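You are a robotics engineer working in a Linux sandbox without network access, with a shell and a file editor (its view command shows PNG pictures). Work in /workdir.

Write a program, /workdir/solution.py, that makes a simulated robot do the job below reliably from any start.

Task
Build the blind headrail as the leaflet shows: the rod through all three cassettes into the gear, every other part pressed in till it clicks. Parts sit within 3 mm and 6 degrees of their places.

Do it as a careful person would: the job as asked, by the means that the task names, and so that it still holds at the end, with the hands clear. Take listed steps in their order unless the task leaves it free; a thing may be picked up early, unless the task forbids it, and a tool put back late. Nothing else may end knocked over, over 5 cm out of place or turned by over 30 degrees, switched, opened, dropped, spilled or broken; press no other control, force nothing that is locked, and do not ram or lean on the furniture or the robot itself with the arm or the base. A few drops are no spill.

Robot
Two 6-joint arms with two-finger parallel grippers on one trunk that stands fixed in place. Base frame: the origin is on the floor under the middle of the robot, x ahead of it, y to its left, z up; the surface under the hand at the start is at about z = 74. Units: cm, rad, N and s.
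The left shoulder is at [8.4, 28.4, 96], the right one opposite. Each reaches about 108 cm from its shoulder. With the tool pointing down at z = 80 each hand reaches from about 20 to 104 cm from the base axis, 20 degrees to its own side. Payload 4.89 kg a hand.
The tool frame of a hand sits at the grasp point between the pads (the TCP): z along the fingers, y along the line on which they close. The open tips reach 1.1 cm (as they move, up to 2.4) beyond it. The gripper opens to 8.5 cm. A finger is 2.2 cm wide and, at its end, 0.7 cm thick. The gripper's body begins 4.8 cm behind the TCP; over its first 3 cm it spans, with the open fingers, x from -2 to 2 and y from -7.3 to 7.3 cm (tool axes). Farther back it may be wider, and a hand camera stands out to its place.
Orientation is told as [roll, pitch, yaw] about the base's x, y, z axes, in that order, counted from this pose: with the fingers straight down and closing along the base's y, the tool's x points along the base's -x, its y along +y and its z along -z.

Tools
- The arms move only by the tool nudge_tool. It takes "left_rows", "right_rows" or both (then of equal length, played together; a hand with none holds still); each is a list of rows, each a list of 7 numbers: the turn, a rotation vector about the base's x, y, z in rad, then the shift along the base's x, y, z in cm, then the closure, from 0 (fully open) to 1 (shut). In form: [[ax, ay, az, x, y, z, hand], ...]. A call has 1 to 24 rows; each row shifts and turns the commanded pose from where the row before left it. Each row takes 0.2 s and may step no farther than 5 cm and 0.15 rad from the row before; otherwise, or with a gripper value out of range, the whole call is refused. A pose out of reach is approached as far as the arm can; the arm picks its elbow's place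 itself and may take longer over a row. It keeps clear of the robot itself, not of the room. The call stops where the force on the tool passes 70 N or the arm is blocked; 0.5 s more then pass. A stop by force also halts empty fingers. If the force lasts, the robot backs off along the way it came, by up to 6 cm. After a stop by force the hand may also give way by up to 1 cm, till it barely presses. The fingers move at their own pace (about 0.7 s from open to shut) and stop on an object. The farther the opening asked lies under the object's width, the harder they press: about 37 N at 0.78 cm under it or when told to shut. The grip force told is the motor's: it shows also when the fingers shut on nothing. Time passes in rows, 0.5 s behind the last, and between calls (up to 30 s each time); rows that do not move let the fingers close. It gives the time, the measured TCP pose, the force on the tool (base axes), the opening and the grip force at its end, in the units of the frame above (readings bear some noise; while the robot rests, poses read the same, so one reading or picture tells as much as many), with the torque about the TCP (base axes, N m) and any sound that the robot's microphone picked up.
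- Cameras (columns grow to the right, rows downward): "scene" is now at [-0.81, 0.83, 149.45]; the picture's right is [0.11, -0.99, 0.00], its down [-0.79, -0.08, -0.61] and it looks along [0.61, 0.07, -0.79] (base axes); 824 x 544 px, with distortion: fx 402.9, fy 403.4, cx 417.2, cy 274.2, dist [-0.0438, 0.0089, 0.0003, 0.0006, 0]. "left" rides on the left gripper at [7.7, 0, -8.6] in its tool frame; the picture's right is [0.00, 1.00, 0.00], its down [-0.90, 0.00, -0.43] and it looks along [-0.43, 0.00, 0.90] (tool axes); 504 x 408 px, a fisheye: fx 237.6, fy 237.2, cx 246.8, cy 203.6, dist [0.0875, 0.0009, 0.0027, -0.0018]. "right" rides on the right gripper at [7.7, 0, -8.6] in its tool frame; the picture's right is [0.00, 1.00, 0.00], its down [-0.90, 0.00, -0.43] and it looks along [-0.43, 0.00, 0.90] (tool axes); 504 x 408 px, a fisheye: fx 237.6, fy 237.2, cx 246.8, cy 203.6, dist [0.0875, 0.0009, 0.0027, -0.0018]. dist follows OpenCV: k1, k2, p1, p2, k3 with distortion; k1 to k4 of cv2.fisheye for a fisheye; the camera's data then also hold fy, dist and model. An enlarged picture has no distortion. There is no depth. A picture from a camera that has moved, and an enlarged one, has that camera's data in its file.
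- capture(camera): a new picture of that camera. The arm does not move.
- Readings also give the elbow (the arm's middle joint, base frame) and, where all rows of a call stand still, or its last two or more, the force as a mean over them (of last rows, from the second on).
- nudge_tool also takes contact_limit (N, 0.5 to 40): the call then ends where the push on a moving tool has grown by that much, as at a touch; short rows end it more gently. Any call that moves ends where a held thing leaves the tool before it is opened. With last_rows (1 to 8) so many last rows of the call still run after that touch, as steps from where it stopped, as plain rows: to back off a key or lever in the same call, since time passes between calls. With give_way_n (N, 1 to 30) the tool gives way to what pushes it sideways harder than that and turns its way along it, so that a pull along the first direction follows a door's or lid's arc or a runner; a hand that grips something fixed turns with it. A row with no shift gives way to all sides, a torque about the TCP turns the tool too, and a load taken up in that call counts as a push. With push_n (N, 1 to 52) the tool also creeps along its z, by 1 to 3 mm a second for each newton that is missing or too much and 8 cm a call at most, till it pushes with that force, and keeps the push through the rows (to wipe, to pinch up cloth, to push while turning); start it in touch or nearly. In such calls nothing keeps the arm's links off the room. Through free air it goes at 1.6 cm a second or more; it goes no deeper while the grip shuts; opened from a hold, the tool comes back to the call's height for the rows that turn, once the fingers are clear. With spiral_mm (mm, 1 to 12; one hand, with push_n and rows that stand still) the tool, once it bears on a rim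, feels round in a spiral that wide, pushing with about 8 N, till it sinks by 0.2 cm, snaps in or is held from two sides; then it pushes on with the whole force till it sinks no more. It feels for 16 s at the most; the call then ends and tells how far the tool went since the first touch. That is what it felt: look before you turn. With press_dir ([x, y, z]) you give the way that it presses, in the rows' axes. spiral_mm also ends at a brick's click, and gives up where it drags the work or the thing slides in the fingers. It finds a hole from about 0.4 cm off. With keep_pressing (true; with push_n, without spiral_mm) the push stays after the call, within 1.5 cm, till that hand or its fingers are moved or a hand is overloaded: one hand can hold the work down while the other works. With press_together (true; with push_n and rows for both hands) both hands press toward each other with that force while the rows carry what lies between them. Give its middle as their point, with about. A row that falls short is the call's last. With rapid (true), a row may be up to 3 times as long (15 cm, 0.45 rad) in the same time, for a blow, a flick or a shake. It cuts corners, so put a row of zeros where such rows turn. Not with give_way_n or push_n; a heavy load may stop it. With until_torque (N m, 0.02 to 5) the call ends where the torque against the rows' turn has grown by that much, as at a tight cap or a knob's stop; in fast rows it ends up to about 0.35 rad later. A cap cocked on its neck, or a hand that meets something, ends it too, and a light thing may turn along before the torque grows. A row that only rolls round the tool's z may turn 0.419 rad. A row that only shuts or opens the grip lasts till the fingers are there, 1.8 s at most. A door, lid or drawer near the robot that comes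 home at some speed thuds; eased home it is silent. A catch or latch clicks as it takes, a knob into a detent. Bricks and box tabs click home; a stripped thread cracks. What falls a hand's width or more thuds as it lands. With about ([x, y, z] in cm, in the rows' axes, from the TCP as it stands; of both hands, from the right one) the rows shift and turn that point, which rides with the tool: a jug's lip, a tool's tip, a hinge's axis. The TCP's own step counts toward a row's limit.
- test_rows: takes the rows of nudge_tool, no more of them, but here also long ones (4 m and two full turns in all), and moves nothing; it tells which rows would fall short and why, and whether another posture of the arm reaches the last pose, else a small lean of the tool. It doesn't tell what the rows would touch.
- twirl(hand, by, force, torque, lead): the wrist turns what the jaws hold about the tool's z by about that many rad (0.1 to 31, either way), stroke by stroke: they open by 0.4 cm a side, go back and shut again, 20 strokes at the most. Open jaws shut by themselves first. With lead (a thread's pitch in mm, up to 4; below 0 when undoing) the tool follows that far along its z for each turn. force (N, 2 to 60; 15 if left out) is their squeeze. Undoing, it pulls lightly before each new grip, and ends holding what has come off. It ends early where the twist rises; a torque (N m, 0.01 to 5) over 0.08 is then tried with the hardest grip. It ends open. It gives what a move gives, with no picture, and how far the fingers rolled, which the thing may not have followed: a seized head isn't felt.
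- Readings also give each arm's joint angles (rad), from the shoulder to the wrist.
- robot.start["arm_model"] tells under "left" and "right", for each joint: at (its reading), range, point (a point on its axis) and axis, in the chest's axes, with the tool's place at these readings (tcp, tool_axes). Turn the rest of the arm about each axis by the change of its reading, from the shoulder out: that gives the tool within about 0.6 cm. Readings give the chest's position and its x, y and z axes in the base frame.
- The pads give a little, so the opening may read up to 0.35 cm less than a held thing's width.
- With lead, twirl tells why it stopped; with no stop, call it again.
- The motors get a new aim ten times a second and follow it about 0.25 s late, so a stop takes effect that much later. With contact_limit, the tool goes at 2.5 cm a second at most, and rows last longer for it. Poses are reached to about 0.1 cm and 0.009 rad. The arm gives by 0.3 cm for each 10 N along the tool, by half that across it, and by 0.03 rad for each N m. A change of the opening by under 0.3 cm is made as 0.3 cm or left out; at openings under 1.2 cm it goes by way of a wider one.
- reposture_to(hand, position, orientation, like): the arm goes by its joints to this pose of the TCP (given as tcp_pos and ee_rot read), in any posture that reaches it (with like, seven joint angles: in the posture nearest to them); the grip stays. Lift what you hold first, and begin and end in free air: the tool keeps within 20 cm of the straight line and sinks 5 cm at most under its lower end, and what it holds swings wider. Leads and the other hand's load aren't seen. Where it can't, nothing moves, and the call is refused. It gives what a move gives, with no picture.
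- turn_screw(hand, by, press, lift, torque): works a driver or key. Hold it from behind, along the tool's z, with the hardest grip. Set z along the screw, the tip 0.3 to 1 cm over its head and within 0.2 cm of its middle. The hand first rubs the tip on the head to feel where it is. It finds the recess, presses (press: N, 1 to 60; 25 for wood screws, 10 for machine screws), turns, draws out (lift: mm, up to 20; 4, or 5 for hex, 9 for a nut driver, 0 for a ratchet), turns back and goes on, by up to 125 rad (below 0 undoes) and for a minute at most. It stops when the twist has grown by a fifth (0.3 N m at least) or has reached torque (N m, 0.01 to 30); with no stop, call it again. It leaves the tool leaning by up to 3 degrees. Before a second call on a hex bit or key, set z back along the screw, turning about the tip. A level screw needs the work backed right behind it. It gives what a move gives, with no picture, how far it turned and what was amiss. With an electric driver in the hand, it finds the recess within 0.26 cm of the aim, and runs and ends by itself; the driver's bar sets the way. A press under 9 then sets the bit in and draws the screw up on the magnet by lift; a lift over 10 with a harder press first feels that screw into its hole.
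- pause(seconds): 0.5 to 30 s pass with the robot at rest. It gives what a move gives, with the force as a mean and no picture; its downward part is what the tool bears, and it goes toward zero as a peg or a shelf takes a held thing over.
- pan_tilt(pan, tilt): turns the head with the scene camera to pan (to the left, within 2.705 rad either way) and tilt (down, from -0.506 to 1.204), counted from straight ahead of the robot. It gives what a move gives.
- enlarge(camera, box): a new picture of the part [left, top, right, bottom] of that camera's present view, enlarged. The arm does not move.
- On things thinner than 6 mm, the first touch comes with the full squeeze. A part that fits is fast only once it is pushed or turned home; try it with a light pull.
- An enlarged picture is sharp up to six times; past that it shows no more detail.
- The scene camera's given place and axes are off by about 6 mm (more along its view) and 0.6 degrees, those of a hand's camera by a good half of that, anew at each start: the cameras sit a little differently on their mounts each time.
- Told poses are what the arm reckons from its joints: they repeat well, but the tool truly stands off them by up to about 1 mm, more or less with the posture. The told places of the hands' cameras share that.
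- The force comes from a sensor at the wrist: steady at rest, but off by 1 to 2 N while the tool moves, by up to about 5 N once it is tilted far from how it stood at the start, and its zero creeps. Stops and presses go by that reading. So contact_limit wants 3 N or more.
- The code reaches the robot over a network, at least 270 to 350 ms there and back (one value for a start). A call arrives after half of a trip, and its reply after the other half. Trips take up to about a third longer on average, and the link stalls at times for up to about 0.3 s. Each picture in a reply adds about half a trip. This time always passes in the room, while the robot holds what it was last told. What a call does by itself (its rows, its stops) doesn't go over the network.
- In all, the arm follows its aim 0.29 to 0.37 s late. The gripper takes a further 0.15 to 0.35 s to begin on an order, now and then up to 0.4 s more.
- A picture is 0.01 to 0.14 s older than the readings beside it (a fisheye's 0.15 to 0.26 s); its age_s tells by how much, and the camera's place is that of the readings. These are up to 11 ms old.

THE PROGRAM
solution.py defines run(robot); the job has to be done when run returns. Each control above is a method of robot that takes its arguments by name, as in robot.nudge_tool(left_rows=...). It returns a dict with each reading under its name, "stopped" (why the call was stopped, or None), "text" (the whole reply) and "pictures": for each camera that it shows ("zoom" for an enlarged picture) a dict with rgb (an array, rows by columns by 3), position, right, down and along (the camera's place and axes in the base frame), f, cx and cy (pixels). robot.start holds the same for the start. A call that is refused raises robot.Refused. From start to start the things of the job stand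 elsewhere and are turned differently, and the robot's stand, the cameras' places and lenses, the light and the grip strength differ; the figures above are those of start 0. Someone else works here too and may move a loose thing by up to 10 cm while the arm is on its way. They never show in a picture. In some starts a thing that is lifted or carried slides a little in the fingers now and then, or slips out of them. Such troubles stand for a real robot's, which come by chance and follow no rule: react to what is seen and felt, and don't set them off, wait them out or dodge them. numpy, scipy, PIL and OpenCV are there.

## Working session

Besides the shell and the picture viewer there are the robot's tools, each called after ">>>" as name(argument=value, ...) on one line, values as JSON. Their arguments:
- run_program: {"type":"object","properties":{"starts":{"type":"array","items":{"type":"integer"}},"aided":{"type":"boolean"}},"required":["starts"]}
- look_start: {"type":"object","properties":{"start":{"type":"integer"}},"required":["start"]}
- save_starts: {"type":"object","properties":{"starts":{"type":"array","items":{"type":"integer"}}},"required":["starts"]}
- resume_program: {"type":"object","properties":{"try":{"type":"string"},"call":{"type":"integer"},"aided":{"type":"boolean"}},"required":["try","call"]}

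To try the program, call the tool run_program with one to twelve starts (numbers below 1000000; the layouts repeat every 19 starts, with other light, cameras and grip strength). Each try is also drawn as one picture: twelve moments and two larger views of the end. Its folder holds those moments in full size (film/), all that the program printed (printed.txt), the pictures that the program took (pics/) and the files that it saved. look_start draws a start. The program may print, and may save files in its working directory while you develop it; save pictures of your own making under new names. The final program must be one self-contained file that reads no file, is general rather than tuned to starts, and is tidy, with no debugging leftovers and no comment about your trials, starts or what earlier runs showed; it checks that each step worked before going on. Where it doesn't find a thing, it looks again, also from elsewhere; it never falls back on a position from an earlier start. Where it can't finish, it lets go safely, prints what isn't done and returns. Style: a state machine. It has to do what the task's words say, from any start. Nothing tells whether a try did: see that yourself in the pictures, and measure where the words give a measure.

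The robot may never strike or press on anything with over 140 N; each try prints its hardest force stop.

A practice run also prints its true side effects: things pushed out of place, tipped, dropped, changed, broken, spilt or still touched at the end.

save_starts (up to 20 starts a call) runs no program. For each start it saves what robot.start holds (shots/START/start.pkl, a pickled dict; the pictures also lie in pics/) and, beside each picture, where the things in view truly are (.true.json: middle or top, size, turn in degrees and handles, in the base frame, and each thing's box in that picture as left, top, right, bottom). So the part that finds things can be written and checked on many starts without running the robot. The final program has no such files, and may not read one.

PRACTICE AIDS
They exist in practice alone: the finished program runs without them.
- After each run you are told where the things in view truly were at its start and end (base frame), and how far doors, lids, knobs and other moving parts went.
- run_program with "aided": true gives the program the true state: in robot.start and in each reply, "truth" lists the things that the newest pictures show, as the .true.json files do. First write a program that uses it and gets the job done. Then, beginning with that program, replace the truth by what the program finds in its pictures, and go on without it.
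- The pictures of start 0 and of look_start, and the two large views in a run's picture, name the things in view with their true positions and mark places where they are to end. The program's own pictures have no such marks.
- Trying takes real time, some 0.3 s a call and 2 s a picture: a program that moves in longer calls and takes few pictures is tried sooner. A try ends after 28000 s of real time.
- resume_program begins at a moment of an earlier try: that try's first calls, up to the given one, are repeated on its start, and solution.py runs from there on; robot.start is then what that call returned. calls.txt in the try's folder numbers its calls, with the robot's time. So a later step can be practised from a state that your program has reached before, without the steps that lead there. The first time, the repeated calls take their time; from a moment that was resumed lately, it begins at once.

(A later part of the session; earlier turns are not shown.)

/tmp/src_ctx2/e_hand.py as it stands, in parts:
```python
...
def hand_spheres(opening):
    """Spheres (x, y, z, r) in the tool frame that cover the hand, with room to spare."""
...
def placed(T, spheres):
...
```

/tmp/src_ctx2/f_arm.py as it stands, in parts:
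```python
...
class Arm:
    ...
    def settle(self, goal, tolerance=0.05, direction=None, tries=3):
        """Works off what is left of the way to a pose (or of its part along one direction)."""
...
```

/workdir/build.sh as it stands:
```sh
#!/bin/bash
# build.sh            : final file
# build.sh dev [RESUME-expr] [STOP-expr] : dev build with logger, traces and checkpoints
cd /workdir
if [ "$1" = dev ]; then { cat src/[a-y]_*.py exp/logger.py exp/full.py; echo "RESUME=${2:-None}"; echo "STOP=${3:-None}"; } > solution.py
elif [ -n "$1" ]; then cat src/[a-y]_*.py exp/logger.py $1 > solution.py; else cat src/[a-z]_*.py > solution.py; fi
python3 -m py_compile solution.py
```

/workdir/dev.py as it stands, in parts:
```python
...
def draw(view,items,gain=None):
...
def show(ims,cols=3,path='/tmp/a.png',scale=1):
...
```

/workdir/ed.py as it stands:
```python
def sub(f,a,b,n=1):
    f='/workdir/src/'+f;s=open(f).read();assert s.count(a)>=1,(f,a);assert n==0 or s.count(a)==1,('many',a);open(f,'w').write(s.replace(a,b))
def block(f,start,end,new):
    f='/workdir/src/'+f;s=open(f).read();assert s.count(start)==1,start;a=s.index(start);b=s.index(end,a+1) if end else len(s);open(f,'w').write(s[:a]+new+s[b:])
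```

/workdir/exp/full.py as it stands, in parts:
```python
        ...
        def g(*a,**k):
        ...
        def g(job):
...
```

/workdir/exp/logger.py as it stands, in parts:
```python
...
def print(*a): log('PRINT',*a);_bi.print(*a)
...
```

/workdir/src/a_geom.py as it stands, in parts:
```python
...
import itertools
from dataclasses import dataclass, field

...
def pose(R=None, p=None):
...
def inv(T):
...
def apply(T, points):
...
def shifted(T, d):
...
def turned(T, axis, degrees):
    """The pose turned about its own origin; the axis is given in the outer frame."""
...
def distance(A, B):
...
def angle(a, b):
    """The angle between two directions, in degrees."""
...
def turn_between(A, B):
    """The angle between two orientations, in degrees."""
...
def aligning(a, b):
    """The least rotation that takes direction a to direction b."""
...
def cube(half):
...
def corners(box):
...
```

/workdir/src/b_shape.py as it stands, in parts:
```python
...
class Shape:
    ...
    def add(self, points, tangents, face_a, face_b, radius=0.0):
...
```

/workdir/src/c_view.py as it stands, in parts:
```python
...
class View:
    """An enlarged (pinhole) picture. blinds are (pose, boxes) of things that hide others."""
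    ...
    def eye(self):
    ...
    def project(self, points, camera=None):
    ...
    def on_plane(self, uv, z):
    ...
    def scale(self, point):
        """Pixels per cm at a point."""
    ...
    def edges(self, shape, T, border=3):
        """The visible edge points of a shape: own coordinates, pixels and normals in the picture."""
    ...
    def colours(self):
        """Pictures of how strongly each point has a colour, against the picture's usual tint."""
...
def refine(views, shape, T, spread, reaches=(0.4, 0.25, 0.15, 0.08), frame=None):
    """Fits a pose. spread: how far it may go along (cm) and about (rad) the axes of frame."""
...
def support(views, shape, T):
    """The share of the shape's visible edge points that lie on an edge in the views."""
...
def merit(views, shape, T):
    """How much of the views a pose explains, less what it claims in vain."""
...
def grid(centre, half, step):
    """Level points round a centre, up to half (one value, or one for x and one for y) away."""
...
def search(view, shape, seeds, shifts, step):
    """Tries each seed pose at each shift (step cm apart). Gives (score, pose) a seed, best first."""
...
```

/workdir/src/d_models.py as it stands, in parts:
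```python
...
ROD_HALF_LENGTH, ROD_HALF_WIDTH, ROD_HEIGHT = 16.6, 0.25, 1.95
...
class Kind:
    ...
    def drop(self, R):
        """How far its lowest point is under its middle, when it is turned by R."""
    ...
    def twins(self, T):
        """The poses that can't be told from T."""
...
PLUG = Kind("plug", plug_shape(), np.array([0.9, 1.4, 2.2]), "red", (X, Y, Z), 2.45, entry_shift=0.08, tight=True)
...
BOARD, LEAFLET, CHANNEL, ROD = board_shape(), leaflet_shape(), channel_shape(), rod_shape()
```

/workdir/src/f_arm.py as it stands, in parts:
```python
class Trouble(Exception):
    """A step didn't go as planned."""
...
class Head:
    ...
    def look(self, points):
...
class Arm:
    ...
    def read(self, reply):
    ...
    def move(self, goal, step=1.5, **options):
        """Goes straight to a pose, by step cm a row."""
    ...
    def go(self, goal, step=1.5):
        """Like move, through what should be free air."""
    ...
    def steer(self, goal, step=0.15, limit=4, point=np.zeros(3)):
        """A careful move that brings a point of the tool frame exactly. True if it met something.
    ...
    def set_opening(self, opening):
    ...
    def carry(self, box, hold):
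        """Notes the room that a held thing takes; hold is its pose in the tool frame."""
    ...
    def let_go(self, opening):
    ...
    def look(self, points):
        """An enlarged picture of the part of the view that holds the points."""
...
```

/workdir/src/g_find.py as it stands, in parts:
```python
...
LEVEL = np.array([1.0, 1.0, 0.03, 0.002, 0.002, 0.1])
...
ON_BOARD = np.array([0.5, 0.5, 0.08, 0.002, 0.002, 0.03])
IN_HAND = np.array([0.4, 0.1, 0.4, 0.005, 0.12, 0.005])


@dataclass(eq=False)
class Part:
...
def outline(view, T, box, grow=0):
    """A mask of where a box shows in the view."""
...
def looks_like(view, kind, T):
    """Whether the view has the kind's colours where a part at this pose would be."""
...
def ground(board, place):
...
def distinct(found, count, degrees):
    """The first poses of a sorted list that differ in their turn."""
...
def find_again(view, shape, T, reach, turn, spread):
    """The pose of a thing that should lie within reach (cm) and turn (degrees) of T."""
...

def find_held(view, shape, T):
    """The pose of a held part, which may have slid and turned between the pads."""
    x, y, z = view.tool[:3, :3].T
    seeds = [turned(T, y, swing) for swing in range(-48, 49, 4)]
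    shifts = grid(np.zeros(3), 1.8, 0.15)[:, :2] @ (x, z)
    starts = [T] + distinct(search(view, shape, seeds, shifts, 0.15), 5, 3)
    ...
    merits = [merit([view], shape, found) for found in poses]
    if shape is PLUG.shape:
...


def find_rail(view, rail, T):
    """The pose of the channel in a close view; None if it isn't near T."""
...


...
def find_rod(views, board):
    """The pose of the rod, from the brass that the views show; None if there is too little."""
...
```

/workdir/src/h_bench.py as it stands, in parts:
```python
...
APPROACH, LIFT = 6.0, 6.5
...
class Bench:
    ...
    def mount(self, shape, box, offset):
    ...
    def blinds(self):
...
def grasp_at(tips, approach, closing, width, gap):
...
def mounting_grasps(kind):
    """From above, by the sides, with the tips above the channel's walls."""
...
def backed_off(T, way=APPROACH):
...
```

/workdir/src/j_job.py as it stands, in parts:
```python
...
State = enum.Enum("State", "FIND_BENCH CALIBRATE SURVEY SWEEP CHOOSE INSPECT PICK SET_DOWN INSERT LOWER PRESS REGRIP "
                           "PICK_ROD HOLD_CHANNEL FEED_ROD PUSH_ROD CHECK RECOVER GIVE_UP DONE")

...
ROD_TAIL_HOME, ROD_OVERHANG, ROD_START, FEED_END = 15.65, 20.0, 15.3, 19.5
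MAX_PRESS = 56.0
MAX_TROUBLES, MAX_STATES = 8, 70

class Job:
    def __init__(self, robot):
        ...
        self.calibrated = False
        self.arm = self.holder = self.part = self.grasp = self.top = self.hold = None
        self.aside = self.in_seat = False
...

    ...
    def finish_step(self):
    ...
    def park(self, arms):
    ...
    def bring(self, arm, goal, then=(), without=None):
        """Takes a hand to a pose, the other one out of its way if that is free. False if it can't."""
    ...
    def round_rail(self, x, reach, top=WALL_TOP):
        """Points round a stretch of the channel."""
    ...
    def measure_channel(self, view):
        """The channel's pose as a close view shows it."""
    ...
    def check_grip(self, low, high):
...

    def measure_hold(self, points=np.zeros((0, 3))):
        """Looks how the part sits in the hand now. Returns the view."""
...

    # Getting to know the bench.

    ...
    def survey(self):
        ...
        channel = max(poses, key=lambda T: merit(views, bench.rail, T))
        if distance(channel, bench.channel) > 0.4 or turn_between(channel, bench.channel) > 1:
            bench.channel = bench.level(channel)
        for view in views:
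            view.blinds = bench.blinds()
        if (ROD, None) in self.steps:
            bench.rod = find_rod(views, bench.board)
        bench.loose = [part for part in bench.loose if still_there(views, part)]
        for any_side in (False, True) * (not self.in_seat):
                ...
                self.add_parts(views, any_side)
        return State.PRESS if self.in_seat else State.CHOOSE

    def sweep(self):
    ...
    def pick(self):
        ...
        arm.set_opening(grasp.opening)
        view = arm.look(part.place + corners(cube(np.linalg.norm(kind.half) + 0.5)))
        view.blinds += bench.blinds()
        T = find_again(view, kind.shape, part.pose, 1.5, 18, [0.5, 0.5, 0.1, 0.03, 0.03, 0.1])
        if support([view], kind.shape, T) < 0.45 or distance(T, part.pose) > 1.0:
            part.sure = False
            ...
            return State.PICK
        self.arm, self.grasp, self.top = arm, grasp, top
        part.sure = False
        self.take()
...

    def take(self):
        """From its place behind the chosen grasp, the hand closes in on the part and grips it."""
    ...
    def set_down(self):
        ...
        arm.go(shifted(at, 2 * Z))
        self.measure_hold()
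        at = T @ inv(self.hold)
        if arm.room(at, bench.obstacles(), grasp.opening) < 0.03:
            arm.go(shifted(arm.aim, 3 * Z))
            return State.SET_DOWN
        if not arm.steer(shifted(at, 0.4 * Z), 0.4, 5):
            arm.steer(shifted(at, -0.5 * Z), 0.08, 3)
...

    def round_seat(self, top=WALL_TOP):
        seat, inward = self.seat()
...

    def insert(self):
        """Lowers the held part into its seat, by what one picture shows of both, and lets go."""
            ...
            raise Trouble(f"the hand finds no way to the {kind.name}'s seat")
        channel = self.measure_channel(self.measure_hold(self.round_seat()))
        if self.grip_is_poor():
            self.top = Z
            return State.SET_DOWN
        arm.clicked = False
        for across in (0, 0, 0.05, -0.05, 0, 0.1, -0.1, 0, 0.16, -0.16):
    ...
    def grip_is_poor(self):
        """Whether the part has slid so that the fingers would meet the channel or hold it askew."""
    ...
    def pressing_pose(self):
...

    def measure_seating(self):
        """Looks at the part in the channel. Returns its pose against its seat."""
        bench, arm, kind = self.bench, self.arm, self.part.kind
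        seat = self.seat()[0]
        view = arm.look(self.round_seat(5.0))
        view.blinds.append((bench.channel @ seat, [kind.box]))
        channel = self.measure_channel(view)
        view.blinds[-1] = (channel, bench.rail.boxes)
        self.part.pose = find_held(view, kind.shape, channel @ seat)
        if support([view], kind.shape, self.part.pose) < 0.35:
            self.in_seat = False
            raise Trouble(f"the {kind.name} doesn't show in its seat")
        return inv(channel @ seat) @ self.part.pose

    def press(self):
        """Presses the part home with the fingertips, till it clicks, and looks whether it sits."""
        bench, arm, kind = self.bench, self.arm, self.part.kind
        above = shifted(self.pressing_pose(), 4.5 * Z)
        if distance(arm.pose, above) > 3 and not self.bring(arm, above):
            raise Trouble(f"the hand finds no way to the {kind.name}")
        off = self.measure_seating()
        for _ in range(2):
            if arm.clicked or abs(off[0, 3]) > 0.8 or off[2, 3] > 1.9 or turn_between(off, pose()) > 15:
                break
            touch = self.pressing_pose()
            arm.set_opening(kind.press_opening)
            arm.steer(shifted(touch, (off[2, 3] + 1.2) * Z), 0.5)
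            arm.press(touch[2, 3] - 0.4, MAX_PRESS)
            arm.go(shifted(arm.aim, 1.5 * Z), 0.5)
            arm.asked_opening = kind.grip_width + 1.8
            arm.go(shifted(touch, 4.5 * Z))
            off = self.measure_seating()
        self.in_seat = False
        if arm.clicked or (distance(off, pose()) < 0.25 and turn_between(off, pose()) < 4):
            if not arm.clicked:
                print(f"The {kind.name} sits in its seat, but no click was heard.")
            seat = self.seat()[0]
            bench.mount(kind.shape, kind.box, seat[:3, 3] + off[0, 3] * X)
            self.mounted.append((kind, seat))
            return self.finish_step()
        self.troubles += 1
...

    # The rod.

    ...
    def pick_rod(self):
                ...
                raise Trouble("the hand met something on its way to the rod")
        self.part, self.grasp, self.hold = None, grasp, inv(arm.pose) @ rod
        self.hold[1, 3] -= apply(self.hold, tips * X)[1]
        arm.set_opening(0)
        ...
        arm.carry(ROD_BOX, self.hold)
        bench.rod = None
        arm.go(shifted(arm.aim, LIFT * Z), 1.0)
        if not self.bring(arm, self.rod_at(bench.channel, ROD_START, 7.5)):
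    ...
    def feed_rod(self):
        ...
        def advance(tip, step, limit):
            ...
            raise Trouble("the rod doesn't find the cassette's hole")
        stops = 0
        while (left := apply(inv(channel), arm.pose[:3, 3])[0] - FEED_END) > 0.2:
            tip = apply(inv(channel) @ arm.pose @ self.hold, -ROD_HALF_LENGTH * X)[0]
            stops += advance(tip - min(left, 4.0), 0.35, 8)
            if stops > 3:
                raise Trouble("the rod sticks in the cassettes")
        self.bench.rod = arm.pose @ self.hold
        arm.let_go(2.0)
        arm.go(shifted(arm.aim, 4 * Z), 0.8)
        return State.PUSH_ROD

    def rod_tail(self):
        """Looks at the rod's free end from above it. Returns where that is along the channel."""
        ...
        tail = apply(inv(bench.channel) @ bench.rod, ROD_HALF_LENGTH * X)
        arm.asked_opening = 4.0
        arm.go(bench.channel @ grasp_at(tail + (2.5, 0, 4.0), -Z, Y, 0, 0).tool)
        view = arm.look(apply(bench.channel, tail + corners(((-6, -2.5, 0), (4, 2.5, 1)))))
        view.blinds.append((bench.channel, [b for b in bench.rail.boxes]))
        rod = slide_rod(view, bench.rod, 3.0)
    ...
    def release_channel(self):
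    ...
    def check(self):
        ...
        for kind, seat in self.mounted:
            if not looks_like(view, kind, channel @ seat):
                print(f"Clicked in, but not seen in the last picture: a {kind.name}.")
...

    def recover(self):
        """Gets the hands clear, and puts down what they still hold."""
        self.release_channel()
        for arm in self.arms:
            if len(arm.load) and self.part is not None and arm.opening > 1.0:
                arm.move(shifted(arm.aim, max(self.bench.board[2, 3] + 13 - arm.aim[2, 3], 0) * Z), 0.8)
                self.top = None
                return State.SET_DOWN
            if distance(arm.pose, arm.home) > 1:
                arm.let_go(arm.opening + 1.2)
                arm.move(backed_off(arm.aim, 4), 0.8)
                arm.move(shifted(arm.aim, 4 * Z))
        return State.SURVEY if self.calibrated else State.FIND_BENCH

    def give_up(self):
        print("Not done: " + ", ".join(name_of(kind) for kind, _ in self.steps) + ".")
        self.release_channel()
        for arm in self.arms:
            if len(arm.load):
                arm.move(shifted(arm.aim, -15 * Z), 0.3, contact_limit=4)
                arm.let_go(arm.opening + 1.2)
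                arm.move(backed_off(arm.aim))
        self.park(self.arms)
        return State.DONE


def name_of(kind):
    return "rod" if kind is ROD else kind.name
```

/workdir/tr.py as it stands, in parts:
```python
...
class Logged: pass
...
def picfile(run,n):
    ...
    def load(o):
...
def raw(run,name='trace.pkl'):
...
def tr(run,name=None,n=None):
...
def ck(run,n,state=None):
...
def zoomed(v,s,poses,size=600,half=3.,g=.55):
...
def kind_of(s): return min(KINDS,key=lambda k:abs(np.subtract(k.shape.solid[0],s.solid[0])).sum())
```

```bash
cd /workdir && cat > /tmp/e1.py <<'EOF'
exec(open('/workdir/ed.py').read())
sub('g_find.py','''IN_HAND = np.array([0.4, 0.1, 0.4, 0.005, 0.12, 0.005])
''','''IN_HAND = np.array([0.4, 0.1, 0.4, 0.005, 0.12, 0.005])
UNMOVED = np.array([0.04, 0.04, 0.04, 0.005, 0.008, 0.005])
''')
block('g_find.py','def find_held(view','def find_rail','''def settle(view, kind, T, board):
    """The pose made level, if the part seems to lie flat on the table or the board."""
    up = max((T[:3, :3] @ axis for axis in (*kind.ups, *np.eye(3), *-np.eye(3))), key=lambda up: up[2])
    R = aligning(up, Z) @ T[:3, :3]
    height = ground(board, T[:3, 3]) + kind.drop(R)
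    if angle(up, Z) > 4 or abs(T[2, 3] - height) > 0.35:
        return T
    level = pose(R, view.on_plane(view.project(T[:3, 3]), height))
    return refine([view], kind.shape, level, LEVEL, (0.15, 0.1, 0.07))


def find_held(view, shape, T):
    """The pose of a held part, which may have slid and turned between the pads."""
    x, y, z = view.tool[:3, :3].T
    seeds = [turned(T, y, swing) for swing in range(-48, 49, 4)]
    shifts = grid(np.zeros(3), 1.8, 0.15)[:, :2] @ (x, z)
    starts = [T] + distinct(search(view, shape, seeds, shifts, 0.15), 5, 3)
    poses = [refine([view], shape, T, UNMOVED, (0.15, 0.1, 0.07), view.tool)]
    poses += [refine([view], shape, start, IN_HAND, (0.3, 0.2, 0.12, 0.07), view.tool) for start in starts]
    merits = [merit([view], shape, found) for found in poses]
    if shape is PLUG.shape:
        red = view.colours["red"] > 0.15
        masks = [outline(view, found, PLUG.box) for found in poses]
        merits = [m + 200 * (red & mask).sum() / max((red | mask).sum(), 1) for m, mask in zip(merits, masks)]
    merits[0] += 0.05 * len(view.edges(shape, T)[0])
    merits[1] += 3
    return poses[int(np.argmax(merits))]


''')
block('j_job.py','    def measure_hold(','    # Getting to know','''    def look_at_part(self, arm, T):
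        """An enlarged picture of the chosen part, which should be at T."""
        half = self.part.kind.half + 1
        return arm.look(apply(T, corners((-half, half))))

    def measure_hold(self):
        """Looks how the part sits in the hand now."""
        arm, kind = self.arm, self.part.kind
        self.check_grip(min(self.grasp.width, kind.grip_width), self.grasp.width)
        view = self.look_at_part(arm, arm.pose @ self.hold)
        T = find_held(view, kind.shape, view.tool @ self.hold)
        if support([view], kind.shape, T) < 0.35:
            raise Trouble(f"the {kind.name} doesn't show in the hand")
        self.hold, self.part.pose = inv(view.tool) @ T, T
        arm.carry(kind.box, self.hold)

''')
sub('j_job.py','''        view = arm.look(part.place + corners(cube(np.linalg.norm(kind.half) + 0.5)))
        view.blinds += bench.blinds()
        T = find_again(view, kind.shape, part.pose, 1.5, 18, [0.5, 0.5, 0.1, 0.03, 0.03, 0.1])
''','''        view = self.look_at_part(arm, part.pose)
        view.blinds += bench.blinds()
        T = find_again(view, kind.shape, part.pose, 1.5, 18, [0.5, 0.5, 0.1, 0.03, 0.03, 0.1])
        T = settle(view, kind, T, bench.board)
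''')
block('j_job.py','    def round_seat(','    def insert(','''    def measure_seat(self, part_pose):
        """The channel's pose, from a look at the stretch by the seat, past a part at this pose."""
        seat, inward = self.seat()
        view = self.arm.look(self.round_rail(seat[0, 3] + 5.0 * inward, 7.5, 4.5))
        view.blinds.append((part_pose, [np.add(box, [[-0.05], [0.05]]) for box in self.part.kind.shape.solid]))
        return self.measure_channel(view)

''')
sub('j_job.py','''        channel = self.measure_channel(self.measure_hold(self.round_seat()))
        if self.grip_is_poor():
            self.top = Z
            return State.SET_DOWN
''','''        self.measure_hold()
        if self.grip_is_poor():
            self.top = Z
            return State.SET_DOWN
        channel = self.measure_seat(self.part.pose)
''')
sub('j_job.py','''                channel = self.measure_channel(self.measure_hold(self.round_seat()))
''','''                self.measure_hold()
                channel = self.measure_seat(self.part.pose)
''')
block('j_job.py','    def measure_seating(','    # The rod.','''    def measure_seating(self):
        """Looks at the part in the channel. Returns its pose against its seat."""
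        bench, arm, kind = self.bench, self.arm, self.part.kind
        seat = self.seat()[0]
        channel = self.measure_seat(bench.channel @ seat)
        view = self.look_at_part(arm, channel @ seat)
        view.blinds.append((channel, bench.rail.boxes))
        self.part.pose = find_held(view, kind.shape, channel @ seat)
        if support([view], kind.shape, self.part.pose) < 0.35:
            self.in_seat = False
            raise Trouble(f"the {kind.name} doesn't show in its seat")
        return inv(channel @ seat) @ self.part.pose

    def press(self):
        """Presses the part home with the fingertips, till it clicks, and looks whether it sits."""
        arm, kind = self.arm, self.part.kind
        above = shifted(self.pressing_pose(), 4.5 * Z)
        if distance(arm.pose, above) > 3 and not self.bring(arm, above):
            raise Trouble(f"the hand finds no way to the {kind.name}")
        off = self.measure_seating()
        for _ in range(2):
            if arm.clicked or abs(off[0, 3]) > 0.8 or off[2, 3] > 1.9 or turn_between(off, pose()) > 15:
                break
            touch = self.pressing_pose()
            arm.set_opening(kind.press_opening)
            arm.steer(shifted(touch, (max(off[2, 3], 0) + 1.2) * Z), 0.5)
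            arm.press(touch[2, 3] - 0.4, MAX_PRESS)
            arm.go(shifted(arm.aim, 1.5 * Z), 0.5)
            arm.asked_opening = kind.grip_width + 1.8
            arm.go(shifted(touch, 4.5 * Z))
            off = self.measure_seating()
        self.in_seat = False
        if arm.clicked or kind.tight and is_seated(off):
            return self.finish_part()
        self.troubles += 1
        return State.REGRIP

    def finish_part(self):
        kind, seat = self.part.kind, self.seat()[0]
        self.bench.mount(kind.shape, kind.box, seat[:3, 3])
        self.mounted.append((kind, seat))
        return self.finish_step()

    def regrip(self):
        """Grips a part that hasn't clicked. A tight one is stood upright where it is, any other pulled."""
        arm, part, kind = self.arm, self.part, self.part.kind
        self.grasp = min(mounting_grasps(kind)[:2], key=lambda g: turn_between(part.pose @ g.tool, arm.pose))
        seat = max(kind.twins(self.bench.channel @ self.seat()[0]), key=lambda T: T[:3, 0] @ part.pose[:3, 0])
        arm.set_opening(self.grasp.opening)
        self.take()
        if kind.tight:
            foot = apply(part.pose, -kind.half * Z) - apply(seat, -kind.half * Z)
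            arm.go(shifted(seat, foot * Z) @ inv(self.hold), 0.4)
            return State.LOWER
        if not self.lifts_channel():
            arm.go(shifted(arm.aim, (LIFT - TEST_PULL) * Z), 1.0)
            return State.INSERT
        arm.move(shifted(arm.aim, -TEST_PULL * Z), 0.2, contact_limit=6)
        arm.let_go(arm.opening + 1.2)
        arm.go(shifted(arm.aim, 5.5 * Z), 1.0)
        return self.finish_part() if is_seated(self.measure_seating()) else State.PRESS

    def lifts_channel(self):
        """Pulls the held part up a little, and looks whether the channel comes with it."""
        bench, arm = self.bench, self.arm
        seat, inward = self.seat()
        arm.go(shifted(arm.aim, TEST_PULL * Z), 0.2)
        view = arm.look(self.round_rail(seat[0, 3] + 5.0 * inward, 7.5, 5.5))
        view.blinds.append((view.tool @ self.hold, [self.part.kind.box]))
        poses = [refine([view], bench.rail, shifted(bench.channel, up * Z), [0.3, 0.3, 0.3, 0.01, 0.03, 0.02])
                 for up in np.linspace(0, TEST_PULL, 4)]
        channel = max(poses, key=lambda T: merit([view], bench.rail, T))
        return (channel @ seat - bench.channel @ seat)[2, 3] > 0.5 * TEST_PULL

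''')
sub('j_job.py','MAX_PRESS = 56.0\n','MAX_PRESS, TEST_PULL = 56.0, 1.2\n')
sub('j_job.py','''def name_of(kind):''','''def is_seated(off):
    return distance(off, pose()) < 0.27 and turn_between(off, pose()) < 5


def name_of(kind):''')
sub('a_geom.py','dataclass, field','dataclass')
EOF
python3 /tmp/e1.py && grep -n "field" src/*; cat > /tmp/t6.py <<'EOF'
exec(open('/workdir/tr.py').read())
run='019_start1'
last=[(k,s) for k,s,j in raw(run,'ck.pkl')][-1];print(last)
job=ck(run,*last)
ns=[int(l.split(']')[0][4:]) for l in open('/workdir/runs/%s/out.txt'%run) if l.startswith('   [') and '] enlarge' in l]
f=picfile(run,ns[-1]);print(f);J=json.load(open(f[:-4]+'.json'));print({k:v for k,v in J.items() if k!='rgb'})
J['rgb']=cv2.imread(f)[...,::-1].copy()
v=View(J,job.head.correction)
ch=refine([v],job.bench.rail,job.bench.channel,ON_BOARD,(.3,.2,.12));v.blinds=[(ch,CHANNEL.boxes)]
for kind,seat in job.mounted: print(kind.name,support([v],kind.shape,ch@seat),support([v],kind.shape,ch@shifted(seat,.6*Z)),support([v],kind.shape,ch@shifted(seat,(2.8,0,0))))
show([draw(v,[(k.shape,ch@s) for k,s in job.mounted])],1)
EOF
python3 /tmp/t6.py
```

```text
(655, 'CHECK')
/workdir/runs/019_start1/pics/717_zoom.png
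{'position': [-0.57, 0.0, 149.69], 'right': [0.0004, -1.0, 0.0], 'down': [-0.7712, -0.0003, -0.6366], 'along': [0.6366, 0.0002, -0.7712], 'f': 1815.7, 'cx': 582.0, 'cy': 229.7, 'age_s': 0.016}
gear 0.6888712588187701 0.35341814405891203 0.08655353398514533
cassette 0.8060944411434156 0.39466340602837 0.22937051789279625
cassette 0.8708923251667647 0.4854737303831721 0.33575192279195115
cassette 0.8722074557718653 0.6280365528939448 0.28889642645314206
plug 0.47719067155952255 0.427420339959814 0.05731452217064466
clip 0.772697704822292 0.24521062297603088 0.26892888610592236
clip 0.7972276721796462 0.43881457976865834 0.33891638044640965
```

View /tmp/a.png

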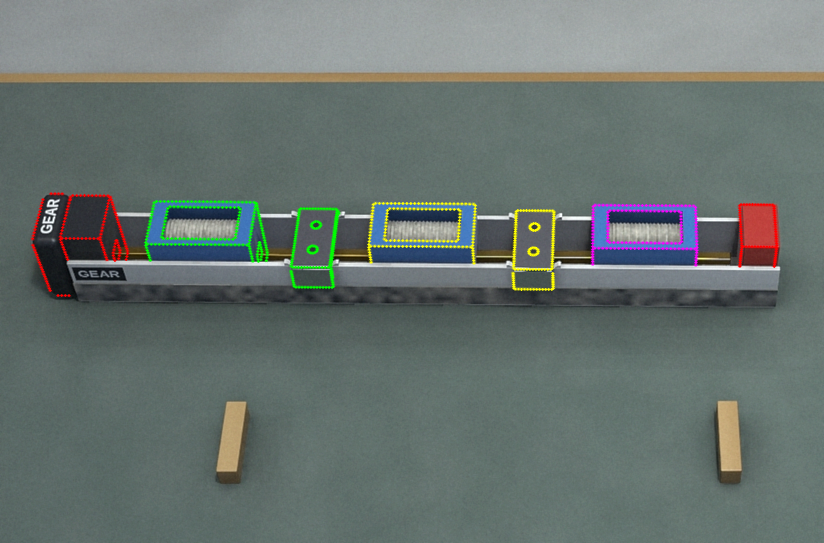

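```bash
cd /workdir && cat > /tmp/e1.py <<'EOF'
exec(open('/workdir/ed.py').read())
sub('j_job.py','''            if not looks_like(view, kind, channel @ seat):''','''            if support([view], kind.shape, channel @ seat) < 0.25:''')
block('j_job.py','    def recover(','def is_seated','''    def recover(self):
        """Gets the hands clear. What one of them still holds goes back to where it was taken."""
        for arm in self.arms:
            if arm is self.holder or distance(arm.pose, arm.home) < 1:
                continue
            if len(arm.load) and arm.opening > 0.2 and not self.in_seat:
                arm.move(shifted(arm.aim, max(self.bench.board[2, 3] + 13 - arm.aim[2, 3], 0) * Z), 0.8)
            else:
                arm.let_go(arm.opening + 1.2)
                arm.move(backed_off(arm.aim, 4), 0.8)
                arm.move(shifted(arm.aim, 4 * Z))
        self.release_channel()
        if any(len(arm.load) for arm in self.arms):
            return State.PUT_BACK
        return State.SURVEY if self.calibrated else State.FIND_BENCH

    def put_back(self):
        arm = self.arm
        if not any(self.bring(arm, shifted(self.taken_at, up * Z)) for up in (LIFT, 2 * LIFT)):
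            print(f"The {arm.name} hand finds no way back, and puts down what it holds where it is.")
        self.lay_down(arm)
        return State.SURVEY

    def lay_down(self, arm):
        """Lowers what a hand holds till something bears it, and lets go."""
        lowest = placed(arm.aim, np.vstack([arm.load, hand_spheres(round(arm.opening, 1))]))[:, 2].min()
        arm.move(shifted(arm.aim, (self.bench.board[2, 3] - 2.5 - lowest) * Z), 0.25, contact_limit=3)
        arm.let_go(arm.opening + 1.2)
        arm.move(backed_off(arm.aim), 1.0)

    def give_up(self):
        print("Not done: " + ", ".join(name_of(kind) for kind, _ in self.steps) + ".")
        for arm in self.arms:
            if len(arm.load):
                self.lay_down(arm)
        self.release_channel()
        self.park(self.arms)
        return State.DONE


''')
sub('j_job.py','CHECK RECOVER GIVE_UP','CHECK RECOVER PUT_BACK GIVE_UP')
sub('j_job.py','self.top = self.hold = None','self.top = self.hold = self.taken_at = None')
sub('j_job.py','''        self.arm, self.grasp, self.top = arm, grasp, top
''','''        self.arm, self.grasp, self.top, self.taken_at = arm, grasp, top, at
''')
sub('j_job.py','''        self.part, self.grasp, self.hold = None, grasp, inv(arm.pose) @ rod
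''','''        self.part, self.grasp, self.hold, self.taken_at = None, grasp, inv(arm.pose) @ rod, at
''')
sub('j_job.py','''        if distance(channel, bench.channel) > 0.4 or turn_between(channel, bench.channel) > 1:
            bench.channel = bench.level(channel)
        for view in views:
            view.blinds = bench.blinds()
        if (ROD, None) in self.steps:
            bench.rod = find_rod(views, bench.board)
''','''        before, threaded = bench.channel, self.in_seat and self.steps[0][0] is ROD
        if distance(channel, before) > 0.4 or turn_between(channel, before) > 1:
            bench.channel = bench.level(channel)
        for view in views:
            view.blinds = bench.blinds()
        if threaded:
            bench.rod = bench.channel @ inv(before) @ bench.rod
        elif (ROD, None) in self.steps:
            bench.rod = find_rod(views, bench.board)
''')
sub('j_job.py','''        return State.PRESS if self.in_seat else State.CHOOSE
''','''        return State.HOLD_CHANNEL if threaded else State.PRESS if self.in_seat else State.CHOOSE
''')
block('j_job.py','        stops = 0\n','    def rod_tail','''        stops = 0
        while (left := apply(inv(channel), arm.pose[:3, 3])[0] - FEED_END) > 0.2 and stops < 4:
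            tip = apply(inv(channel) @ arm.pose @ self.hold, -ROD_HALF_LENGTH * X)[0]
            stops += advance(tip - min(left, 4.0), 0.35, 8)
            self.bench.rod, self.in_seat = arm.pose @ self.hold, True
            self.check_grip(2 * ROD_HALF_WIDTH + 0.1, 2 * ROD_HALF_WIDTH)
        arm.let_go(2.0)
        arm.go(shifted(arm.aim, 4 * Z), 0.8)
        return State.PUSH_ROD

''')
sub('j_job.py','''        arm.go(bench.channel @ grasp_at(tail + (2.5, 0, 4.0), -Z, Y, 0, 0).tool)
''','''        above = bench.channel @ grasp_at(tail + (2.5, 0, 4.0), -Z, Y, 0, 0).tool
        if not self.bring(arm, above):
            raise Trouble("the hand finds no way to the rod's end")
''')
sub('j_job.py','''                bench.rod = None
                bench.mount(ROD,''','''                bench.rod, self.in_seat = None, False
                bench.mount(ROD,''')
sub('j_job.py','[b for b in bench.rail.boxes]','bench.rail.boxes')
sub('j_job.py','''        arm.asked_opening = 4.0
''','''        arm.set_opening(4.0)
''')
EOF
python3 /tmp/e1.py
cat > sum.py <<'EOF'
import sys,re,glob
AB=dict(FIND_BENCH='FB',CALIBRATE='CAL',SURVEY='sv',SWEEP='SWEEP',CHOOSE='',INSPECT='i',PICK='p',SET_DOWN='d',INSERT='in',LOWER='lo',PRESS='pr',REGRIP='REGRIP',PICK_ROD='PR',HOLD_CHANNEL='HC',FEED_ROD='FR',PUSH_ROD='PU',CHECK='CHECK',RECOVER='REC',PUT_BACK='BACK',GIVE_UP='GIVEUP')
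for pat in sys.argv[1:]:
  for d in sorted(glob.glob('/workdir/runs/%s*'%pat)):
    out=[];last=None
    try: L=open(d+'/out.txt').read().split('\n')
    except OSError: print(d,'no log');continue
    for l in L:
        if l.startswith('=='):
            w=l.split()
            if len(w)>8 and w[8]!=last: last=w[8];out.append('|'+last[:4]+':')
            a=AB.get(w[1],w[1])
            if a: out.append(a+(w[3] if a.isupper() else ''))
        elif l.startswith('PRINT'): out.append('<<%s>>'%l[6:130])
        elif l.startswith('END'): out.append(l)
    print(d.split('/')[-1],' '.join(out))
EOF
./build.sh dev None "lambda job,st: job.troubles>4" && python3 sum.py 019
```

```text
019_start1 |plug: in lo pr |clip: sv i p d p in lo pr sv i p in lo pr REGRIP628 in lo pr CHECK655 <<Clicked in, but not seen in the last picture: a cassette.>> <<Clicked in, but not seen in the last picture: a cassette.>> <<Clicked in, but not seen in the last picture: a cassette.>> <<The headrail is built.>> END real 359 t 1268.2 calls 658
```

>>> run_program(starts=[0,2,3], aided=true)

```text
start 0: the program ran to its end; ended at 1189 s after 620 calls; force stops 0; side effects: rail plug is still touched; picture: runs/020_start0/film.png
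truly, at the start (base frame, cm): drive rod middle [45.8, 5.0, 76.3], turned -90.0 degrees; winder gear middle [40.3, 6.1, 76.5], turned 43.0 degrees; cord cassette middle [63.6, 4.3, 76.3], turned 26.0 degrees; cord cassette middle [52.6, -17.0, 76.3], turned -93.0 degrees; cord cassette middle [74.8, -15.3, 75.4], turned 16.0 degrees; end plug middle [61.2, -42.1, 75.5], turned -90.0 degrees; mounting clip middle [51.4, 45.6, 75.2], turned -18.0 degrees; mounting clip middle [75.7, 29.3, 74.8], turned -79.0 degrees; headrail work board middle [55.3, 2.0, 75.0], turned -90.0 degrees; headrail channel middle [56.3, 8.0, 76.6], turned -90.0 degrees
truly, at the end (base frame, cm): drive rod middle [56.3, 9.3, 76.8], turned -90.0 degrees; winder gear middle [56.4, 26.0, 77.5], turned -90.0 degrees; cord cassette middle [56.4, 19.5, 77.3], turned 90.0 degrees; cord cassette middle [56.4, 8.3, 77.3], turned -90.0 degrees; cord cassette middle [56.3, -2.9, 77.3], turned -90.0 degrees; end plug middle [67.2, -36.0, 82.2], turned -150.0 degrees; mounting clip middle [51.4, 45.6, 75.2], turned -18.0 degrees; mounting clip middle [75.7, 29.3, 74.8], turned -79.0 degrees; headrail work board middle [55.3, 2.0, 75.0], turned -90.0 degrees
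SET_DOWN: there is no place for the plug
SET_DOWN: there is no place for the plug
SET_DOWN: there is no place for the plug
SET_DOWN: there is no place for the plug
SET_DOWN: there is no place for the plug

start 2: the program ran to its end; ended at 1054 s after 589 calls; force stops 0; side effects: none; picture: runs/020_start2/film.png
truly, at the start (base frame, cm): drive rod middle [50.8, 10.0, 76.3], turned -90.0 degrees; winder gear middle [51.8, 32.4, 76.5], turned 76.0 degrees; cord cassette middle [48.6, -15.6, 76.3], turned 87.0 degrees; cord cassette middle [77.3, 2.6, 76.1], turned -44.0 degrees; cord cassette middle [57.4, -24.1, 76.3], turned 91.0 degrees; end plug middle [45.0, -23.4, 75.8], turned -163.0 degrees; mounting clip middle [71.9, 15.2, 75.7], turned 174.0 degrees; mounting clip middle [52.9, 41.5, 75.7], turned -25.0 degrees; headrail channel middle [61.3, 13.0, 76.6], turned -90.0 degrees; headrail work board middle [60.3, 7.0, 75.0], turned -90.0 degrees
truly, at the end (base frame, cm): drive rod middle [61.4, 14.1, 76.8], turned -90.0 degrees; winder gear middle [61.4, 31.2, 77.5], turned -90.0 degrees; cord cassette middle [61.3, 13.4, 77.3], turned 90.0 degrees; cord cassette middle [61.4, 24.6, 77.3], turned 90.0 degrees; cord cassette middle [61.3, 2.2, 77.3], turned -91.0 degrees; end plug middle [61.2, -3.6, 77.4], turned 90.0 degrees; mounting clip middle [61.4, 19.0, 77.5], turned -90.0 degrees; mounting clip middle [61.3, 7.8, 77.5], turned -91.0 degrees
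INSPECT: no clip shows where one was seen
The headrail is built.

start 3: the program ran to its end; ended at 1085 s after 605 calls; force stops 0; side effects: none; picture: runs/020_start3/film.png
truly, at the start (base frame, cm): drive rod middle [50.8, 15.0, 76.3], turned -90.0 degrees; winder gear middle [70.1, 27.4, 76.5], turned -104.0 degrees; cord cassette middle [45.4, 8.3, 76.3], turned 68.0 degrees; cord cassette middle [66.2, 5.8, 76.3], turned -98.0 degrees; cord cassette middle [58.1, -16.4, 76.3], turned -79.0 degrees; end plug middle [74.2, -0.6, 75.8], turned 112.0 degrees; mounting clip middle [70.1, 12.4, 75.7], turned 47.0 degrees; mounting clip middle [53.6, 49.6, 75.7], turned -133.0 degrees; headrail channel middle [61.3, 18.0, 76.6], turned -90.0 degrees; headrail work board middle [60.3, 12.0, 75.0], turned -90.0 degrees
truly, at the end (base frame, cm): drive rod middle [61.4, 19.4, 76.8], turned -90.0 degrees; winder gear middle [61.3, 36.3, 77.5], turned -90.0 degrees; cord cassette middle [61.3, 29.8, 77.3], turned -90.0 degrees; cord cassette middle [61.3, 18.6, 77.3], turned 90.0 degrees; cord cassette middle [61.3, 7.4, 77.3], turned -90.0 degrees; end plug middle [61.3, 1.5, 77.4], turned 91.0 degrees; mounting clip middle [61.3, 24.2, 77.5], turned -90.0 degrees; mounting clip middle [61.3, 13.0, 77.5], turned -90.0 degrees; headrail channel middle [61.3, 18.6, 76.6], turned -90.0 degrees
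PICK: the left hand doesn't hold what it should
Clicked in, but not seen in the last picture: a plug.
The headrail is built.
```

```bash
cd /workdir; python3 sum.py 020; grep -v '^   \[' runs/020_start0/out.txt | cut -c1-190 | grep -A22 '== CHOOSE.*plug' | head -50
```

```text
020_start0 |gear: FB0 CAL7 sv i p d p in lo pr |cass: sv i p d p in lo pr sv i p d p in lo pr sv i p d p d p in lo pr |rod: sv PR357 HC367 FR374 PU391 |plug: sv i p d d <<SET_DOWN: there is no place for the plug>> REC448 BACK449 sv i p d d <<SET_DOWN: there is no place for the plug>> REC491 BACK492 sv i p d d <<SET_DOWN: there is no place for the plug>> REC534 BACK535 sv i p d d <<SET_DOWN: there is no place for the plug>> REC577 BACK578 sv i p d d <<SET_DOWN: there is no place for the plug>> REC620 END real 1103 t 1188.7 calls 620
020_start2 |gear: FB0 CAL7 sv i p d p in lo pr |cass: sv i p d p in lo pr sv i p d p in lo pr sv i p d p in lo pr |rod: sv PR337 HC347 FR354 PU372 |plug: sv i p d p in lo pr |clip: sv i p in lo pr sv i <<INSPECT: no clip shows where one was seen>> REC533 sv i p in lo pr CHECK586 <<The headrail is built.>> END real 1033 t 1053.8 calls 589
020_start3 |gear: FB0 CAL7 sv i p d p in lo pr |cass: sv i p <<PICK: the left hand doesn't hold what it should>> REC139 sv i p d p in lo pr sv i p d p in lo pr sv i p d p in lo pr |rod: sv PR364 HC374 FR381 PU398 |plug: sv i p d p in lo pr |clip: sv i p in lo pr sv i p in lo pr CHECK602 <<Clicked in, but not seen in the last picture: a plug.>> <<The headrail is built.>> END real 1085 t 1084.4 calls 605
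== CHOOSE call 421 t 778.1 real 769 plug 
== INSPECT call 421 t 778.1 real 769 plug [ 61.31 -42.22  75.35] x[-0.03 -0.27  0.96] z[-0.09 -0.96 -0.27]
  > find_near 0.2s plug [0.89, 0.89, 0.73, 0.55]
  > way_up 0.0s plug sure 0 sup 0.89 [ 61.21 -42.27  75.55] x[-0.01 -0.26  0.97] z[-0.07 -0.96 -0.26] TRUE d=[-0.09 -0.07  0.05] yaw -90.0 tilt 106
  > find_near 0.2s plug [0.83, 0.83]
  > way_up 0.0s plug sure 0 sup 0.89 [ 61.25 -42.23  75.49] x[-0.01 -0.26  0.96] z[-0.06 -0.96 -0.26] TRUE d=[-0.05 -0.03 -0.01] yaw -90.0 tilt 106
  > find_near 0.2s plug [0.89, 0.88, 0.72, 0.68]
  > way_up 0.0s plug sure 0 sup 0.90 [ 61.26 -42.23  75.48] x[-0.01 -0.27  0.96] z[-0.06 -0.96 -0.27] TRUE d=[-0.04 -0.03 -0.02] yaw -90.0 tilt 106
  > find_near 0.2s plug [0.85, 0.85, 0.47, 0.47]
  > way_up 0.0s plug sure 0 sup 0.89 [ 61.27 -42.23  75.47] x[-0.   -0.27  0.96] z[-0.06 -0.96 -0.27] TRUE d=[-0.03 -0.03 -0.03] yaw -90.0 tilt 106
== PICK call 435 t 811.8 real 788 plug [ 61.27 -42.23  75.47] x[-0.   -0.27  0.96] z[-0.06 -0.96 -0.27]
  > find_again 0.0s plug sup 0.85 moved [-0.03  0.08 -0.05] 0.1deg TRUE d=[-0.06  0.06 -0.08] yaw -90.0 tilt 106
== SET_DOWN call 443 t 829.7 real 800 plug [ 61.24 -42.14  75.42] x[-0.   -0.27  0.96] z[-0.06 -0.96 -0.27]
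  > find_held 0.1s plug sup 0.81 moved [ 0.14 -0.04  0.  ] 9.8deg TRUE d=[-0.   -0.03 -0.17] yaw -150.0 tilt 0
== SET_DOWN call 448 t 839.5 real 811 plug [ 67.1  -36.03  79.03] x[-0.85 -0.49  0.17] z[0.15 0.08 0.99]
PRINT SET_DOWN: there is no place for the plug
== RECOVER call 448 t 839.5 real 811 plug [ 67.1  -36.03  79.03] x[-0.85 -0.49  0.17] z[0.15 0.08 0.99]
== PUT_BACK call 449 t 842.3 real 814 plug [ 67.1  -36.03  79.03] x[-0.85 -0.49  0.17] z[0.15 0.08 0.99]
== SURVEY call 455 t 859.7 real 830 plug [ 67.1  -36.03  79.03] x[-0.85 -0.49  0.17] z[0.15 0.08 0.99]
  > find_parts 0.9s [('plug', 0.81, 'd=[ 0.09 -0.07 -0.15] y')]
== CHOOSE call 464 t 864.5 real 842 plug [ 67.1  -36.03  79.03] x[-0.85 -0.49  0.17] z[0.15 0.08 0.99]
== INSPECT call 464 t 864.5 real 842 plug [ 61.29 -42.27  75.35] x[-0.03 -0.27  0.96] z[-0.06 -0.96 -0.27]
  > find_near 0.2s plug [0.88, 0.88, 0.71, 0.6]
  > way_up 0.0s plug sure 0 sup 0.88 [ 61.2  -42.22  75.56] x[-0.01 -0.26  0.96] z[-0.07 -0.96 -0.26] TRUE d=[ 0.   -0.02  0.06] yaw -90.0 tilt 106
  > find_near 0.2s plug [0.84, 0.84]
  > way_up 0.0s plug sure 0 sup 0.87 [ 61.24 -42.16  75.48] x[-0.   -0.27  0.96] z[-0.07 -0.96 -0.27] TRUE d=[ 0.04  0.04 -0.02] yaw -90.0 tilt 106
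  > find_near 0.2s plug [0.84, 0.83, 0.83, 0.74]
  > way_up 0.0s plug sure 0 sup 0.90 [ 61.24 -42.16  75.47] x[ 0.   -0.27  0.96] z[-0.06 -0.96 -0.27] TRUE d=[ 0.04  0.04 -0.03] yaw -90.0 tilt 106
  > find_near 0.2s plug [0.86, 0.86, 0.65, 0.43]
  > way_up 0.0s plug sure 0 sup 0.89 [ 61.25 -42.16  75.47] x[ 0.   -0.27  0.96] z[-0.07 -0.96 -0.27] TRUE d=[ 0.05  0.04 -0.03] yaw -90.0 tilt 106
== PICK call 478 t 899.2 real 862 plug [ 61.25 -42.16  75.47] x[ 0.   -0.27  0.96] z[-0.07 -0.96 -0.27]
  > find_again 0.0s plug sup 0.90 moved [-0.03 -0.02  0.1 ] 1.3deg TRUE d=[0.02 0.02 0.06] yaw -90.0 tilt 106
== SET_DOWN call 486 t 916.8 real 874 plug [ 61.22 -42.18  75.56] x[ 0.01 -0.25  0.97] z[-0.06 -0.97 -0.25]
  > find_held 0.1s plug sup 0.82 moved [ 0.09 -0.04  0.1 ] 9.6deg TRUE d=[-0.01 -0.09 -0.13] yaw -150.0 tilt 2
== SET_DOWN call 491 t 926.4 real 884 plug [ 67.19 -35.99  78.97] x[-0.86 -0.49  0.17] z[0.15 0.08 0.99]
PRINT SET_DOWN: there is no place for the plug
== RECOVER call 491 t 926.4 real 885 plug [ 67.19 -35.99  78.97] x[-0.86 -0.49  0.17] z[0.15 0.08 0.99]
== PUT_BACK call 492 t 929.2 real 887 plug [ 67.19 -35.99  78.97] x[-0.86 -0.49  0.17] z[0.15 0.08 0.99]
== SURVEY call 498 t 946.8 real 903 plug [ 67.19 -35.99  78.97] x[-0.86 -0.49  0.17] z[0.15 0.08 0.99]
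  > find_parts 1.0s [('plug', 0.82, 'd=[ 0.06 -0.1  -0.11] y')]
== CHOOSE call 507 t 951.6 real 914 plug [ 67.19 -35.99  78.97] x[-0.86 -0.49  0.17] z[0.15 0.08 0.99]
== INSPECT call 507 t 951.6 real 914 plug [ 61.26 -42.2   75.39] x[-0.03 -0.27  0.96] z[-0.05 -0.96 -0.28]
  > find_near 0.2s plug [0.88, 0.73, 0.52, 0.45]
  > way_up 0.0s plug sure 0 sup 0.89 [ 61.2  -42.2   75.58] x[-0.01 -0.27  0.96] z[-0.06 -0.96 -0.27] TRUE d=[-0.   -0.1   0.08] yaw -90.0 tilt 106
  > find_near 0.2s plug [0.83, 0.83]
  > way_up 0.0s plug sure 0 sup 0.89 [ 61.26 -42.14  75.48] x[-0.02 -0.27  0.96] z[-0.06 -0.96 -0.27] TRUE d=[ 0.06 -0.04 -0.02] yaw -90.0 tilt 106
  > find_near 0.2s plug [0.84, 0.83, 0.74, 0.73]
  > way_up 0.0s plug sure 0 sup 0.91 [ 61.27 -42.13  75.48] x[-0.02 -0.28  0.96] z[-0.05 -0.96 -0.28] TRUE d=[ 0.07 -0.03 -0.02] yaw -90.0 tilt 106
  > find_near 0.2s plug [0.86, 0.86, 0.7]
  > way_up 0.0s plug sure 0 sup 0.90 [ 61.26 -42.12  75.47] x[-0.   -0.27  0.96] z[-0.06 -0.96 -0.27] TRUE d=[ 0.06 -0.02 -0.03] yaw -90.0 tilt 106
```

View /workdir/runs/020_start3/film.png

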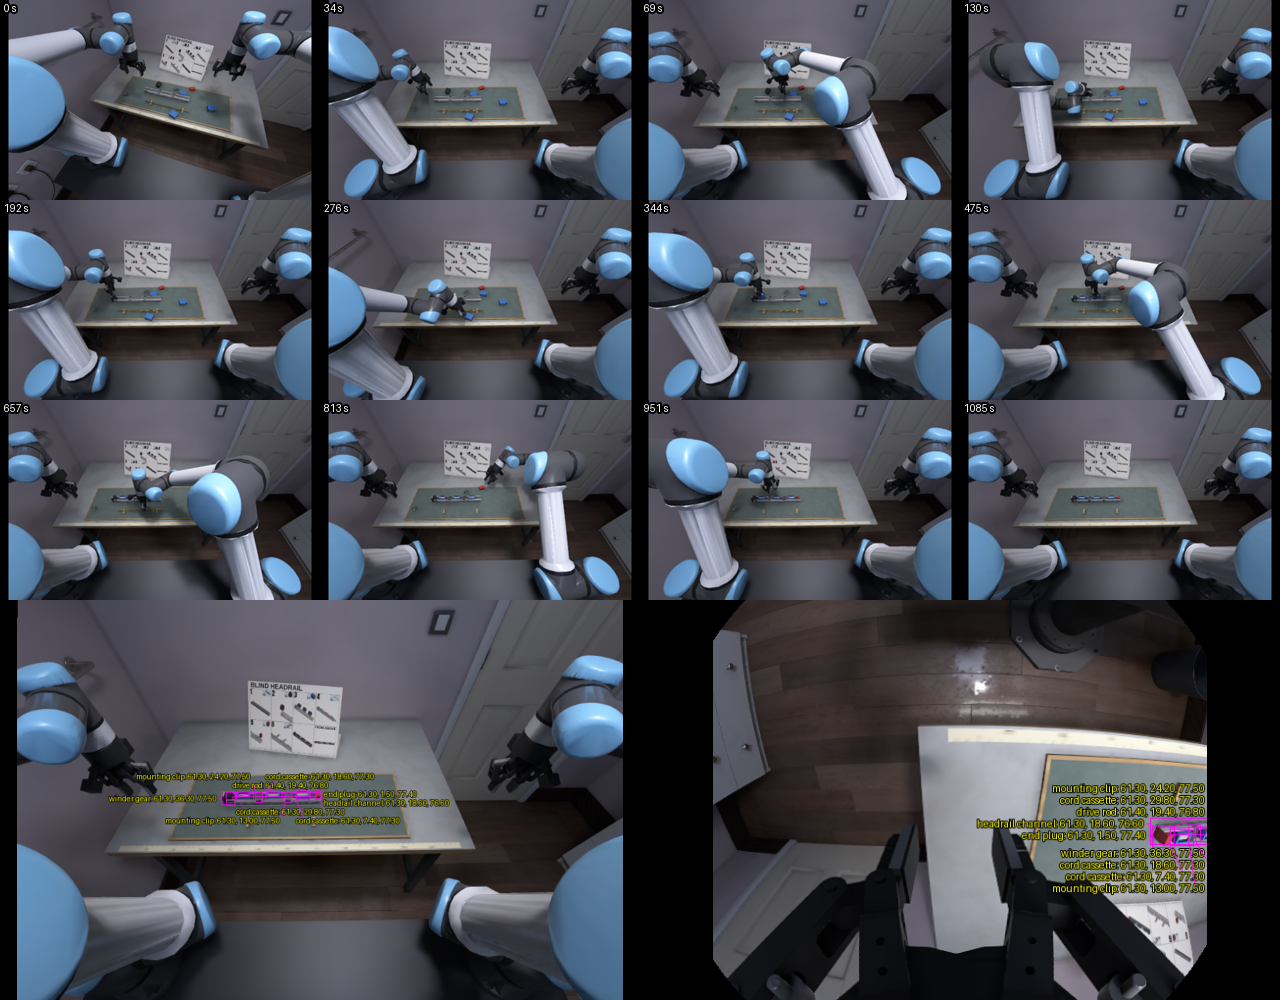

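```bash
cd /workdir && cat > /tmp/t7.py <<'EOF'
exec(open('/workdir/tr.py').read())
run='020_start0'
ims=[]
for k,nm,(v,s,T),r,t in tr(run,'find_held'):
    if kind_of(s) is PLUG and k<500:
        s=PLUG.shape
        x,y,z=v.tool[:3,:3].T
        print(k,v.scale(r[:3,3]),inv(v.tool)@T)
        U=refine([v],s,T,UNMOVED,(.15,.1,.07),v.tool)
        red=v.colours['red']>.15
        for P in (T,U,r):
            m=outline(v,P,PLUG.box);print(merit([v],s,P),200*(red&m).sum()/(red|m).sum(),len(v.edges(s,P)[0]),angle(P[:3,2],Z))
        ims+= [zoomed(v,s,[r,U],500,3.2),cv2.resize((red*255).astype(np.uint8),None,fx=.6,fy=.6)]
for k,nm,(V,kd,T),r,t in tr(run,'way_up'):
    if kd is PLUG and k<440 and len(V)==4:
        ims+=[zoomed(v,PLUG.shape,[T],500,2.8) for v in V]
show(ims,4,scale=.8)
EOF
python3 /tmp/t7.py
```

```text
447 64.50886425805258 [[ 0.616 -0.    -0.788  0.   ]
 [-0.    -1.     0.    -0.   ]
 [-0.788  0.    -0.616  1.779]
 [ 0.     0.     0.     1.   ]]
22.05547691802263 182.762526962648 52 0.46462576559691376
22.28057295681096 181.80183252972822 52 0.4272205656585608
30.06364340067764 180.60264523380602 53 9.698243148356887
490 63.97196667288398 [[ 0.616  0.    -0.788  0.   ]
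 [-0.    -1.     0.     0.   ]
 [-0.788 -0.    -0.616  1.779]
 [ 0.     0.     0.     1.   ]]
12.067823316702427 181.07360437647645 52 0.2549393538507165
7.309476628296441 181.89963600161778 53 0.25437198625250723
30.22052766619921 179.54548999422894 53 9.531214270820215
```

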